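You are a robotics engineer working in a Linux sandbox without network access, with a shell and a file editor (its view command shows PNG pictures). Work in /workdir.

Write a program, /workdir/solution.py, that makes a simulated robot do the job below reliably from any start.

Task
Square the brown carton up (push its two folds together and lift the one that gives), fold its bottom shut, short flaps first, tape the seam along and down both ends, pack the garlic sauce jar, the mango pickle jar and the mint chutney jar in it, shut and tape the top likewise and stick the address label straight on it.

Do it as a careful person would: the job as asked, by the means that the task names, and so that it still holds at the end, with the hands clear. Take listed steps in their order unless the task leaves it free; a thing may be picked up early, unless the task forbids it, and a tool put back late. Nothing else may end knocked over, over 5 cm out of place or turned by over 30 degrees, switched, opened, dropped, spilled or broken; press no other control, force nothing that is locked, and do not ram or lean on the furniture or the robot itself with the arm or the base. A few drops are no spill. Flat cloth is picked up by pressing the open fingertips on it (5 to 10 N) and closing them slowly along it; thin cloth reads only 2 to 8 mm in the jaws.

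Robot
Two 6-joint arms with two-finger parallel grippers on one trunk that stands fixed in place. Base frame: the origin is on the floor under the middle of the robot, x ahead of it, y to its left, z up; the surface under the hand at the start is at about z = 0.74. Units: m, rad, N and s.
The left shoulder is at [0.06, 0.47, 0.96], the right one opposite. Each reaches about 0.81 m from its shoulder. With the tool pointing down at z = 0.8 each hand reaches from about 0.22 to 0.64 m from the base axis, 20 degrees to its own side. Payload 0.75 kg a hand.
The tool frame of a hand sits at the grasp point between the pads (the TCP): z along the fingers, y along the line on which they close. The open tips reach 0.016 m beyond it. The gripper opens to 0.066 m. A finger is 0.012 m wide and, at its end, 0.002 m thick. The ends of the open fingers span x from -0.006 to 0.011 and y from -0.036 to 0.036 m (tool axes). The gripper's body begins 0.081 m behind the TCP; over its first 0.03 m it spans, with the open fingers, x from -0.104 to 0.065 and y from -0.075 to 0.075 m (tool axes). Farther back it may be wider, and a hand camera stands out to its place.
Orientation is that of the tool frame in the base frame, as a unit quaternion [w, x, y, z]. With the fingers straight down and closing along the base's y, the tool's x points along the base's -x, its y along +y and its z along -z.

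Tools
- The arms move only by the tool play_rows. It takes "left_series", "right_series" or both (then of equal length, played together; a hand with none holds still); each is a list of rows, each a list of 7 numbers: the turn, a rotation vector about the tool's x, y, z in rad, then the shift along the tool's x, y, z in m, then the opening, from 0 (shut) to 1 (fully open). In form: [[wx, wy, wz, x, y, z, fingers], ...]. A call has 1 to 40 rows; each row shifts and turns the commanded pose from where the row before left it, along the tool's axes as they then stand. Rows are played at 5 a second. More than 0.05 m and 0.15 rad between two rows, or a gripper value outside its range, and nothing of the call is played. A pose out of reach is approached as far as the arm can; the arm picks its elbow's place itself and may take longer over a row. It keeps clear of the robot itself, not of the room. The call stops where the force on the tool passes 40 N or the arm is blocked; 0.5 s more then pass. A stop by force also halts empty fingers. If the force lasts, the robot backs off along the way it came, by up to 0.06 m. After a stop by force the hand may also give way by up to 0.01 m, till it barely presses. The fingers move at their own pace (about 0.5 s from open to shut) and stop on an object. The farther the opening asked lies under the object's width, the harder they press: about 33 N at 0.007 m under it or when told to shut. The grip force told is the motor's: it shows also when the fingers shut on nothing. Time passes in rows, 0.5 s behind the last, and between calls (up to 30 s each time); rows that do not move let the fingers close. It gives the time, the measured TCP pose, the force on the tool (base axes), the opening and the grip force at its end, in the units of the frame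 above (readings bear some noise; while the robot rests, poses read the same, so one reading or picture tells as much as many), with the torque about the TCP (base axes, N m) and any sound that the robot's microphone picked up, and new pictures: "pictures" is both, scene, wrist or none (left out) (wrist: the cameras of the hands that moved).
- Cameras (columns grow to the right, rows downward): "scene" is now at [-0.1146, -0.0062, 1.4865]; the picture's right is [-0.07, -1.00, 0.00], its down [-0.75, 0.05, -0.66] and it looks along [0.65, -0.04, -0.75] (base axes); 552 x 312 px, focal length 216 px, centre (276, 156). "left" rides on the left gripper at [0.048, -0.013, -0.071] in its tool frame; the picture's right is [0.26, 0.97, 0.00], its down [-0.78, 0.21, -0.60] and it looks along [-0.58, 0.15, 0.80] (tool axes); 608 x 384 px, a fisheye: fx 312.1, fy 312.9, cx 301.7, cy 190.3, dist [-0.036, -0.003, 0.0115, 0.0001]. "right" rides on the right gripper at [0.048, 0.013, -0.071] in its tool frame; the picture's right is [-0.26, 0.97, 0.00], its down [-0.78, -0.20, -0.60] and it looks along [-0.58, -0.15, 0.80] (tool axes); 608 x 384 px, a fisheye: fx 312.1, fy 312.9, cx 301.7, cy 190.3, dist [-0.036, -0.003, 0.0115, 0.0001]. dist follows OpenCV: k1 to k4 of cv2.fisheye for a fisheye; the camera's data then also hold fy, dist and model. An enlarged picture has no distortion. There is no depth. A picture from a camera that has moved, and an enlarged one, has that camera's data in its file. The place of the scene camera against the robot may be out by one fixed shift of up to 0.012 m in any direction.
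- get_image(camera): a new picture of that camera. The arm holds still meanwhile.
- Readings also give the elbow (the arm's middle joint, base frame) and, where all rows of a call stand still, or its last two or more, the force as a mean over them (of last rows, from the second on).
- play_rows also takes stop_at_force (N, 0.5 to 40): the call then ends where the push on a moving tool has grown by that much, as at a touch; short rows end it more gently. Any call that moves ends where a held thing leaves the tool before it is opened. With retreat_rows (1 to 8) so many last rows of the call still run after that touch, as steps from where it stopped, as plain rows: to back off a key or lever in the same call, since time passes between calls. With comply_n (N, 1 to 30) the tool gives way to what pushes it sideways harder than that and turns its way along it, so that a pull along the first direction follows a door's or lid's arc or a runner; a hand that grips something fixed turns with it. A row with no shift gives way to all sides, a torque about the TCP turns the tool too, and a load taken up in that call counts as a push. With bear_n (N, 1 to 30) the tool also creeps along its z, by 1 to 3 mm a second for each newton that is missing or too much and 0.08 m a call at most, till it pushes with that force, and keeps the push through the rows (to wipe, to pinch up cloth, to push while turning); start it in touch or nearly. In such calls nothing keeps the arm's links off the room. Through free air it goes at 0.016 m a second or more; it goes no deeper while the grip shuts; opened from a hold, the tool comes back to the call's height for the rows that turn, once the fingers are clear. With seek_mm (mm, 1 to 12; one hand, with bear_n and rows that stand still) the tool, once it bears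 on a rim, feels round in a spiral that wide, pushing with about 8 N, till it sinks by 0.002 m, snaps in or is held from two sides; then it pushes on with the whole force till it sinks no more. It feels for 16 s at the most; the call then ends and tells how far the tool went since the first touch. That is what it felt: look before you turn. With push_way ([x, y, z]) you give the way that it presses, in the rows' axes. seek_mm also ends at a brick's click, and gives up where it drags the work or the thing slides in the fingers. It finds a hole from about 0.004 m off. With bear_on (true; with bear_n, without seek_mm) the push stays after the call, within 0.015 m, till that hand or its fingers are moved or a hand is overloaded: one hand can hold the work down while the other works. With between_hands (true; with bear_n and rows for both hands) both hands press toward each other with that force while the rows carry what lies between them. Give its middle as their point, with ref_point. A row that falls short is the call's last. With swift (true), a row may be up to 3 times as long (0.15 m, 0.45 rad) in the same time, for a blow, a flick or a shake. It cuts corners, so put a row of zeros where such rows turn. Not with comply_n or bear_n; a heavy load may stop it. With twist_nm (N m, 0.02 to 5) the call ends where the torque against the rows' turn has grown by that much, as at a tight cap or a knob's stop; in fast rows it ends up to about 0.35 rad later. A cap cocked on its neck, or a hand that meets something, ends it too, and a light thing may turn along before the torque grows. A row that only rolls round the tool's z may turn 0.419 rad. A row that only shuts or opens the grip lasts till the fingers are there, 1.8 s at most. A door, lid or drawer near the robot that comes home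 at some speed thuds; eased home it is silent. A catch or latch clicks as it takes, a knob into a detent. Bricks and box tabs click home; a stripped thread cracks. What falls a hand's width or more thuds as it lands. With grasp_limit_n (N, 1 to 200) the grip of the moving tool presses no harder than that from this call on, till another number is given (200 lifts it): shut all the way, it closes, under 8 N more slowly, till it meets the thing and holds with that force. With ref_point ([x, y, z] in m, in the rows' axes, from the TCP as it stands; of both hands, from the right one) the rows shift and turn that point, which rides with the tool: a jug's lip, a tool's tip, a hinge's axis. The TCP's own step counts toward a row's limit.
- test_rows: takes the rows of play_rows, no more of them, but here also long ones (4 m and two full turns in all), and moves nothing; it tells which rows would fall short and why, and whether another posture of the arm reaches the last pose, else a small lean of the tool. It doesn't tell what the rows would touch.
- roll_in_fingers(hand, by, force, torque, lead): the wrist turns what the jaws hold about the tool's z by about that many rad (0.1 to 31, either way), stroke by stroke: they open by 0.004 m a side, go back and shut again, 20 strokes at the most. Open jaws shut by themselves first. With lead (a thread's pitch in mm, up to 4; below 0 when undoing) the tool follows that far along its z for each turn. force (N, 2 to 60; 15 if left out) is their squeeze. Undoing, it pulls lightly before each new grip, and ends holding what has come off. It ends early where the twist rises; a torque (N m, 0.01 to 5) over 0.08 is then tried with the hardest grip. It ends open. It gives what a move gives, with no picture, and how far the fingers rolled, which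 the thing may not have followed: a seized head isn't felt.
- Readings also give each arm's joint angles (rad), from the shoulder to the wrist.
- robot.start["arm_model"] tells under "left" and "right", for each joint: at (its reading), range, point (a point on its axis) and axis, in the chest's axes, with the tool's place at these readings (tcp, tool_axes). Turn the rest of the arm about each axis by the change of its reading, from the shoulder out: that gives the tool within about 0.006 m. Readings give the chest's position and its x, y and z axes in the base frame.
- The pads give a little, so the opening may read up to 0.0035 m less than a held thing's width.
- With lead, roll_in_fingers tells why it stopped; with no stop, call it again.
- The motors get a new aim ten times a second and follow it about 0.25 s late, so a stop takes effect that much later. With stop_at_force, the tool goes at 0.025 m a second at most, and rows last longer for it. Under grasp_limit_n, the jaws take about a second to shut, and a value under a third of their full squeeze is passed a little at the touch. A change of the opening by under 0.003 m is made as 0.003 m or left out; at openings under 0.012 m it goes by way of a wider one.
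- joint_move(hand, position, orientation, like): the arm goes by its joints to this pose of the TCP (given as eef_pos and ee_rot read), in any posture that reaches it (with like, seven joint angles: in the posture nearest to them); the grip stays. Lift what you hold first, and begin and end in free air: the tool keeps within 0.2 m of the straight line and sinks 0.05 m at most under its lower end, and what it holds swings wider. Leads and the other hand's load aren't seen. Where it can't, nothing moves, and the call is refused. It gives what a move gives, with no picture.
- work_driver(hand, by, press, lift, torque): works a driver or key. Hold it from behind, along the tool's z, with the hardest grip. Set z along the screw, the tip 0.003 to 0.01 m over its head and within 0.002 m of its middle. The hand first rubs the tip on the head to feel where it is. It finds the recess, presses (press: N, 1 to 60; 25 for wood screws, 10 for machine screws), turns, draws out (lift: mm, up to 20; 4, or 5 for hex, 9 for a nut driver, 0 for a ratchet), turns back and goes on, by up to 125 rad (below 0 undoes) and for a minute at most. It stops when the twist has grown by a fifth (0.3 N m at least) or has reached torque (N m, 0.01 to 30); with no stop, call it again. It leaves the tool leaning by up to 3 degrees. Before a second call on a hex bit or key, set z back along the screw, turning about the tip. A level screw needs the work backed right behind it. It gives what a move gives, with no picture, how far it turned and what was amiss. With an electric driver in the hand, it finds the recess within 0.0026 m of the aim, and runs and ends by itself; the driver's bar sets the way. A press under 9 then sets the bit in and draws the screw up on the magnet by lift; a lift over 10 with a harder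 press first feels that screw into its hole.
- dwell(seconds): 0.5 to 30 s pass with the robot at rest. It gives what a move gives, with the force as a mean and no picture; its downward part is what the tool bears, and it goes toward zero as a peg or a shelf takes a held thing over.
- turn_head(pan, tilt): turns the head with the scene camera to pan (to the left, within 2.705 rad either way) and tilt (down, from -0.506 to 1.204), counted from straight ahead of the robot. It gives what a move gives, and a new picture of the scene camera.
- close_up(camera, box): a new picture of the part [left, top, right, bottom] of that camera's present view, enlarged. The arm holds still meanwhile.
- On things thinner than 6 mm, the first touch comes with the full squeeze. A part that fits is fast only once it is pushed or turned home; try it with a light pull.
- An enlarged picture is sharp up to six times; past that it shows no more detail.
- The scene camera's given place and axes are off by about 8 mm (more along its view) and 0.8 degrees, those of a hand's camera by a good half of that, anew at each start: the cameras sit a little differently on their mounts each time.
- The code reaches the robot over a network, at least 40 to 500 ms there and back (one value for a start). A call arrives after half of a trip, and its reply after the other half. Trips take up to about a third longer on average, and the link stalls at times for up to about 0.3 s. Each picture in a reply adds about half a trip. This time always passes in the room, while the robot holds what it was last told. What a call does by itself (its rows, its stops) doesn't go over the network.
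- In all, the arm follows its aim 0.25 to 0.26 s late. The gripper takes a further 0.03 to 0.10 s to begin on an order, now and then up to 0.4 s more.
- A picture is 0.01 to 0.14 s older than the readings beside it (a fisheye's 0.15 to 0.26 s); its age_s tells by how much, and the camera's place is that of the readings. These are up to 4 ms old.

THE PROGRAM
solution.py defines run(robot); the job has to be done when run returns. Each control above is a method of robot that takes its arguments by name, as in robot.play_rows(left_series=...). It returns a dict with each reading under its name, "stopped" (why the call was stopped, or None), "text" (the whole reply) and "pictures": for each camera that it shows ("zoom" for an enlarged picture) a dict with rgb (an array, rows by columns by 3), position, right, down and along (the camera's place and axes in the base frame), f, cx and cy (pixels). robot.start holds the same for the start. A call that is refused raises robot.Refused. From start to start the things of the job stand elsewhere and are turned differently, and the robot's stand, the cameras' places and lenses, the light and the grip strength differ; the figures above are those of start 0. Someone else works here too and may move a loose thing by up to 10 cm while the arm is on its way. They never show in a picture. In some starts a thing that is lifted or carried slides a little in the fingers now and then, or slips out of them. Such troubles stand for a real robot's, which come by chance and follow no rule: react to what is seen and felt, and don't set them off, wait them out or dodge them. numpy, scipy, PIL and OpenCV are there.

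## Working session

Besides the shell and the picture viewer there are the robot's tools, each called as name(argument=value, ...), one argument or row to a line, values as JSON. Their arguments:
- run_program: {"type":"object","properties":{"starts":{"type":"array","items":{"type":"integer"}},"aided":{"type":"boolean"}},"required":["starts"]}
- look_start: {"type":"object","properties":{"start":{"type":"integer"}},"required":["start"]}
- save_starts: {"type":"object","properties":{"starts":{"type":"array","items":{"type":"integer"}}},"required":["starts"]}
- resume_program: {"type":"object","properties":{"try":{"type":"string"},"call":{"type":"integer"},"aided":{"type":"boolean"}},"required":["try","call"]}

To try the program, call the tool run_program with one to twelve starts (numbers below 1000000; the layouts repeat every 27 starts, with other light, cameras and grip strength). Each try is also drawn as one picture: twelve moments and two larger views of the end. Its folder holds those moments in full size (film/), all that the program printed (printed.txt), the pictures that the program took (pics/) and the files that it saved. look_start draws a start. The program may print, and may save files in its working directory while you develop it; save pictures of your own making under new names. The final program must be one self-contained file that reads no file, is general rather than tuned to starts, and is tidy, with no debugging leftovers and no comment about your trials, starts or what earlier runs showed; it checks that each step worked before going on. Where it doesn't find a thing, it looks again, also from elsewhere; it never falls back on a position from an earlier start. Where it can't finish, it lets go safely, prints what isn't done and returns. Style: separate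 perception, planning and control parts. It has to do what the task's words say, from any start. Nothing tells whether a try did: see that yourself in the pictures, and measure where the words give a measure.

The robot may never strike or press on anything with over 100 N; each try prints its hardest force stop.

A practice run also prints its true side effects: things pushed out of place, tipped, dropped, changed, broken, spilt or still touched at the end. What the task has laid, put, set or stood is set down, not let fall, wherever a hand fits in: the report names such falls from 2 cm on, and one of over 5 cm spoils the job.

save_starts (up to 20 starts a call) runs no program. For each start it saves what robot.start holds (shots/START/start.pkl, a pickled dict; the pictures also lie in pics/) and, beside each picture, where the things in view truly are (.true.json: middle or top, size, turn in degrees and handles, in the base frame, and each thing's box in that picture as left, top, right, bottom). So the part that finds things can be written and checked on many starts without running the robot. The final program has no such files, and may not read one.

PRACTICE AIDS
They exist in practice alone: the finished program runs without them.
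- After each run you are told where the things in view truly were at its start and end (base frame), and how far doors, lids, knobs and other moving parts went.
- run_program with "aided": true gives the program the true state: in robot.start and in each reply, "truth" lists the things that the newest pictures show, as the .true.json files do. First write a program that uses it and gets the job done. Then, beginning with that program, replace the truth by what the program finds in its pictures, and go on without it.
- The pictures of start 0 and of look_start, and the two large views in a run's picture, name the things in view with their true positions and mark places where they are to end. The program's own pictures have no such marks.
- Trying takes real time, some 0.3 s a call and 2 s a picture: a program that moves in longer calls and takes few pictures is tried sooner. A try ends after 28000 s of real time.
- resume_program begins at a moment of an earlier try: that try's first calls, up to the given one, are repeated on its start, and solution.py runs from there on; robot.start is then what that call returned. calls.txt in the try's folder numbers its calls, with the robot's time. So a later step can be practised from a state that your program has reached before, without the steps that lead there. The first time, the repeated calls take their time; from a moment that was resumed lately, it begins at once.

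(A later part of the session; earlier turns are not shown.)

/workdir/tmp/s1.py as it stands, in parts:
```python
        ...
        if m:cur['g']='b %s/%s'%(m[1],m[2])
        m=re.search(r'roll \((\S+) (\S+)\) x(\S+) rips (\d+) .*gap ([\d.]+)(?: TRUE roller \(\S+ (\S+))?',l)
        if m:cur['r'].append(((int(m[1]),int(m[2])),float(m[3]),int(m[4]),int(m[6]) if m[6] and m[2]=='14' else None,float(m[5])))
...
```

```bash
cd /workdir; cat tmp/v.sh; f(){ awk -v a=$2 -v b=$3 '$1>=a && $1<=b' runs/093_start$1/log.txt | sed 's/  */ /g; s/TRUE roller/T/; s/felt/f/' | cut -c1-150; }; f 293 205 237; echo; f 290 555 580; echo; f 278 186 240
```

```text
#!/bin/bash
# v.sh run start from to [grep -v pattern]
sed -n "/== $3/,/== $4/p" /workdir/runs/$1_start$2/log.txt | grep -v "> start\|> bring\|${5:-zzzz}" | sed 's/ lo\[[0-9, -]*\]//; s/z\[[^]]*\]//; s/  */ /g' | cut -c1-${W:-150}
 205 461 find_carton (387 -135 861) y-42.6 sq91 stands up[42, 88, 42, 88] lo[0, 0, 0, 0] | TRUE (391 -133 861) y-42.8 z[ 0. -0.01 -1. ] sq90 bb43 fb42
 205 461 > take_gun
 205 461 > start r:0:1.00
 207 470 find_gun right (421 -388 769) y-14.2 moved 1.2 | TRUE (425 -387 769) y-15.0 tilt0 
 209 473 find_gun right (419 -389 769) y-14.2 moved 2.1 | TRUE (425 -387 769) y-15.0 tilt0 
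 211 476 grasp right tape gun gap 0.0219 miss (3 -1 1) 
 212 479 > lay_strip
 212 479 > start r:None:1.00
 215 485 find_grip (-38 -21 -3) beta 40.4 roller-in-hand (141 23 112) | TRUE (-36 -19 -0) beta 39.3 roller-in-hand (138 32 112) 
 216 489 > start l:(-0.06,0,0,50,-1):0.75
 226 513 roll (121 -52) x1 rips 1 f (5 -0 0) gap 0.0221 T (121 -4 -47) axis [-0.07 -1. 0.05] carton (392 -132 861) y-42.7 
 227 514 roll (121 -43) x1 rips 0 f (5 -0 0) gap 0.0221 T (121 -6 -42) axis [-0.06 -1. 0.05] carton (392 -132 861) y-42.7 
 228 516 roll (121 -34) x1 rips 0 f (5 -0 0) gap 0.0221 T (120 -6 -33) axis [-0.05 -1. 0.05] carton (392 -132 861) y-42.7 
 229 517 roll (121 -25) x1 rips 0 f (5 -0 0) gap 0.0221 T (121 -8 -25) axis [-0.05 -1. 0.05] carton (392 -132 861) y-42.7 
 230 519 roll (121 -16) x1 rips 0 f (5 -0 0) gap 0.0221 T (122 -7 -17) axis [-0.04 -1. 0.05] carton (391 -132 861) y-42.8 
 231 520 roll (121 -7) x1 rips 0 f (5 -0 0) gap 0.0221 T (122 -7 -8) axis [-0.05 -1. 0.06] carton (391 -132 861) y-42.9 
 232 522 heard snap, rip
 234 524 roll (121 2) x1 rips 1 f (-13 -0 0) gap 0.0219 T (97 -1 15) axis [-0.07 -1. 0.04] carton (391 -132 861) y-43.0 
 235 526 roll (121 -7) x1.3 rips 0 f (-13 -0 0) gap 0.0219 T (98 -0 15) axis [-0.09 -1. 0.03] carton (392 -132 861) y-42.9 
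 236 527 PRINT Trouble in taping the bottom: the gun's roller does not run as it should
 236 527 > recover
 236 527 > withdraw left right

 555 1136 > lay_strip
 555 1136 > start r:None:0.64
 558 1143 find_grip (-41 -20 -7) beta 37.4 roller-in-hand (152 26 103) | TRUE (-42 -13 -8) beta 36.4 roller-in-hand (153 38 102) 
 559 1146 > start l:(-0.06,0,0,50,-1):0.75
 568 1167 heard snap, rip
 568 1167 roll (121 -52) x1 rips 2 f (3 -0 0) gap 0.0223 T (121 -6 -50) axis [-0.05 -1. 0.05] carton (379 -133 792) y-43.5 
 569 1169 roll (121 -43) x1 rips 0 f (3 -0 0) gap 0.0223 T (122 -4 -44) axis [-0.06 -1. 0.05] carton (379 -133 792) y-43.5 
 570 1170 roll (121 -34) x1 rips 0 f (3 -0 0) gap 0.0223 T (120 -4 -32) axis [-0.04 -1. 0.04] carton (379 -133 792) y-43.5 
 571 1171 roll (121 -25) x1 rips 0 f (3 -0 0) gap 0.0223 T (121 -6 -25) axis [-0.04 -1. 0.05] carton (379 -133 792) y-43.5 
 572 1172 roll (121 -16) x1 rips 0 f (3 -0 0) gap 0.0223 T (122 -6 -18) axis [-0.04 -1. 0.05] carton (379 -133 792) y-43.5 
 573 1174 roll (121 -7) x1 rips 0 f (3 -0 0) gap 0.0223 T (120 -6 -7) axis [-0.04 -1. 0.05] carton (379 -133 792) y-43.5 
 574 1175 roll (121 2) x1 rips 0 f (3 -0 0) gap 0.0223 T (119 -2 3) axis [-0.07 -1. 0.05] carton (379 -133 792) y-43.5 
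 575 1176 heard snap, rip
 576 1177 roll (121 -7) x1.3 rips 1 f (-5 -0 0) gap 0.0221 T (112 -1 9) axis [-0.07 -1. 0.03] carton (379 -133 792) y-43.5 
 578 1180 roll (121 -16) x1.3 rips 0 f (-2 -0 0) gap 0.0219 T (112 -3 9) axis [-0.05 -1. 0.05] carton (379 -133 792) y-43.5 
 579 1181 PRINT Trouble in taping the top: the gun's roller does not run as it should
 579 1181 > recover
 579 1181 > withdraw left right

 188 386 find_gun right (437 -348 769) y5.4 moved 0.3 | TRUE (438 -344 769) y5.0 tilt0 
 190 388 grasp right tape gun gap 0.0220 miss (1 0 -0) 
 191 391 > lay_strip
 191 391 > start r:None:1.00
 194 397 find_grip (-45 -21 0) beta 51.8 roller-in-hand (118 23 146) | TRUE (-44 -8 -3) beta 51.1 roller-in-hand (118 43 143) 
 195 400 > start l:(-0.06,0,0,40,-1):0.80
 202 418 roll (121 -52) x1 rips 1 f (0 0 0) gap 0.0224 T (121 -12 -52) axis [-0.05 -1. 0.07] carton (384 -130 863) y-43.4 
 203 419 roll (121 -43) x1 rips 0 f (0 0 0) gap 0.0227 T (121 -12 -48) axis [-0.05 -1. 0.07] carton (384 -130 863) y-43.4 
 204 420 roll (121 -34) x1 rips 0 f (0 0 0) gap 0.0227 T (121 -13 -39) axis [-0.03 -1. 0.06] carton (384 -130 863) y-43.4 
 205 421 roll (121 -25) x1 rips 1 f (0 0 0) gap 0.0227 T (122 -12 -31) axis [-0.05 -1. 0.07] carton (384 -130 863) y-43.4 
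 206 422 roll (121 -16) x1 rips 0 f (0 0 0) gap 0.0227 T (120 -13 -21) axis [-0.05 -1. 0.07] carton (384 -129 863) y-43.4 
 207 423 roll (121 -7) x1 rips 0 f (0 0 0) gap 0.0227 T (121 -13 -12) axis [-0.04 -1. 0.07] carton (384 -129 863) y-43.4 
 208 424 roll (121 2) x1 rips 0 f (0 0 0) gap 0.0227 T (121 -12 -3) axis [-0.06 -1. 0.07] carton (384 -129 863) y-43.4 
 209 425 roll (121 -7) x1.3 rips 1 f (0 0 0) gap 0.0227 T (120 -11 -7) axis [-0.07 -1. 0.07] carton (384 -129 863) y-43.4 
 210 426 roll (121 -16) x1.3 rips 0 f (0 0 0) gap 0.0227 T (120 -14 -16) axis [-0.05 -1. 0.07] carton (384 -129 863) y-43.4 
 211 427 roll (121 -25) x1.3 rips 1 f (0 0 0) gap 0.0227 T (121 -10 -26) axis [-0.07 -0.99 0.07] carton (384 -129 863) y-43.4 
 212 428 roll (121 -34) x1.3 rips 0 f (0 0 0) gap 0.0227 T (122 -10 -35) axis [-0.08 -0.99 0.07] carton (384 -129 863) y-43.4 
 213 430 roll (121 -43) x1.3 rips 1 f (0 0 0) gap 0.0227 T (120 -11 -44) axis [-0.06 -1. 0.07] carton (384 -129 863) y-43.4 
 214 431 roll (121 -52) x1.3 rips 0 f (0 0 0) gap 0.0227 T (121 -11 -53) axis [-0.07 -1. 0.07] carton (384 -129 863) y-43.4 
 215 432 roll (121 -43) x1.3 rips 0 f (0 0 0) gap 0.0227 T (122 -13 -50) axis [-0.05 -1. 0.07] carton (384 -129 863) y-43.4 
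 216 433 roll (121 -34) x1.3 rips 0 f (0 0 0) gap 0.0231 T (121 -15 -40) axis [-0.04 -1. 0.07] carton (384 -129 863) y-43.4 
 217 434 roll (121 -25) x1.3 rips 0 f (0 0 0) gap 0.0231 T (122 -15 -33) axis [-0.03 -1. 0.07] carton (384 -129 863) y-43.4 
 218 435 roll (121 -16) x1.3 rips 0 f (0 0 0) gap 0.0231 T (121 -12 -23) axis [-0.05 -1. 0.07] carton (384 -129 863) y-43.4 
 219 436 roll (121 -7) x1.3 rips 0 f (0 0 0) gap 0.0231 T (121 -14 -13) axis [-0.04 -1. 0.08] carton (384 -129 863) y-43.3 
 220 437 roll (121 2) x1.3 rips 0 f (0 0 0) gap 0.0231 T (121 -13 -4) axis [-0.04 -1. 0.07] carton (383 -129 863) y-43.3 
 222 443 heard snap, rip
 222 443 roll (100 14) x1 rips 1 f (0 0 0) gap 0.0220 T (88 -13 14) axis [-0.07 -1. 0.03] carton (384 -128 861) y-43.3 
 223 445 roll (80 14) x1 rips 0 f (0 0 0) gap 0.0220 T (67 -16 14) axis [-0.09 -1. 0.04] carton (384 -128 861) y-43.3 
 224 445 roll (80 14) x1.4 rips 0 f (0 0 0) gap 0.0220 T (64 -17 14) axis [-0.07 -1. 0.03] carton (384 -128 861) y-43.3 
 225 447 roll (60 14) x1 rips 0 f (0 0 0) gap 0.0220 T (46 -14 14) axis [-0.11 -0.99 0.02] carton (384 -128 861) y-43.3 
 226 448 roll (60 14) x1.4 rips 0 f (0 0 0) gap 0.0220 T (45 -15 14) axis [-0.07 -1. 0.02] carton (384 -128 861) y-43.3 
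 227 450 roll (40 14) x1 rips 0 f (0 0 0) gap 0.0220 T (25 -17 14) axis [-0.09 -1. 0.02] carton (384 -128 861) y-43.3 
 228 451 roll (40 14) x1.4 rips 0 f (0 0 0) gap 0.0220 T (26 -17 14) axis [-0.1 -1. 0.01] carton (384 -128 861) y-43.3 
 232 463 roll (20 14) x1 rips 0 f (0 0 3) gap 0.0220 T (8 -17 14) axis [-0.09 -1. 0.02] carton (383 -128 861) y-43.2 
 233 464 roll (20 14) x1.4 rips 0 f (0 0 3) gap 0.0220 T (8 -17 14) axis [-0.09 -1. 0.02] carton (383 -129 861) y-43.4 
 234 465 heard snap
 234 465 roll (0 14) x1 rips 0 f (0 0 3) gap 0.0220 T (-11 -16 14) axis [-0.09 -1. 0. ] carton (383 -129 861) y-43.4 
 235 466 roll (0 14) x1.4 rips 0 f (0 0 3) gap 0.0220 T (-13 -16 13) axis [-0.08 -1. 0.01] carton (383 -129 861) y-43.4 
 236 468 roll (-20 14) x1 rips 0 f (0 0 3) gap 0.0220 T (-28 -16 14) axis [-0.1 -1. -0. ] carton (383 -129 861) y-43.3 
 237 469 roll (-20 14) x1.4 rips 0 f (0 0 3) gap 0.0220 T (-29 -17 13) axis [-0.09 -1. 0. ] carton (383 -129 861) y-43.3 
 238 471 roll (-40 14) x1 rips 0 f (0 0 3) gap 0.0220 T (-45 -17 14) axis [-0.08 -1. 0. ] carton (383 -129 861) y-43.4 
 239 471 roll (-40 14) x1.4 rips 0 f (0 0 3) gap 0.0220 T (-45 -17 14) axis [-0.08 -1. 0. ] carton (382 -129 861) y-43.3 
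 240 473 roll (-60 14) x1 rips 0 f (0 0 3) gap 0.0220 T (-64 -18 13) axis [-0.07 -1. 0. ] carton (382 -129 861) y-43.3 
```

```bash
cd /workdir; wc -l src/*.py; cat cfg.json
```

```text
   211 src/a_geometry.py
   260 src/b_control.py
   135 src/c_space.py
   752 src/d_plan.py
   506 src/e_see.py
   228 src/f_table.py
   645 src/g_job.py
  2737 total
{"hook":"/workdir/tmp/h4.py","troubles":5,"limit":1500}
```

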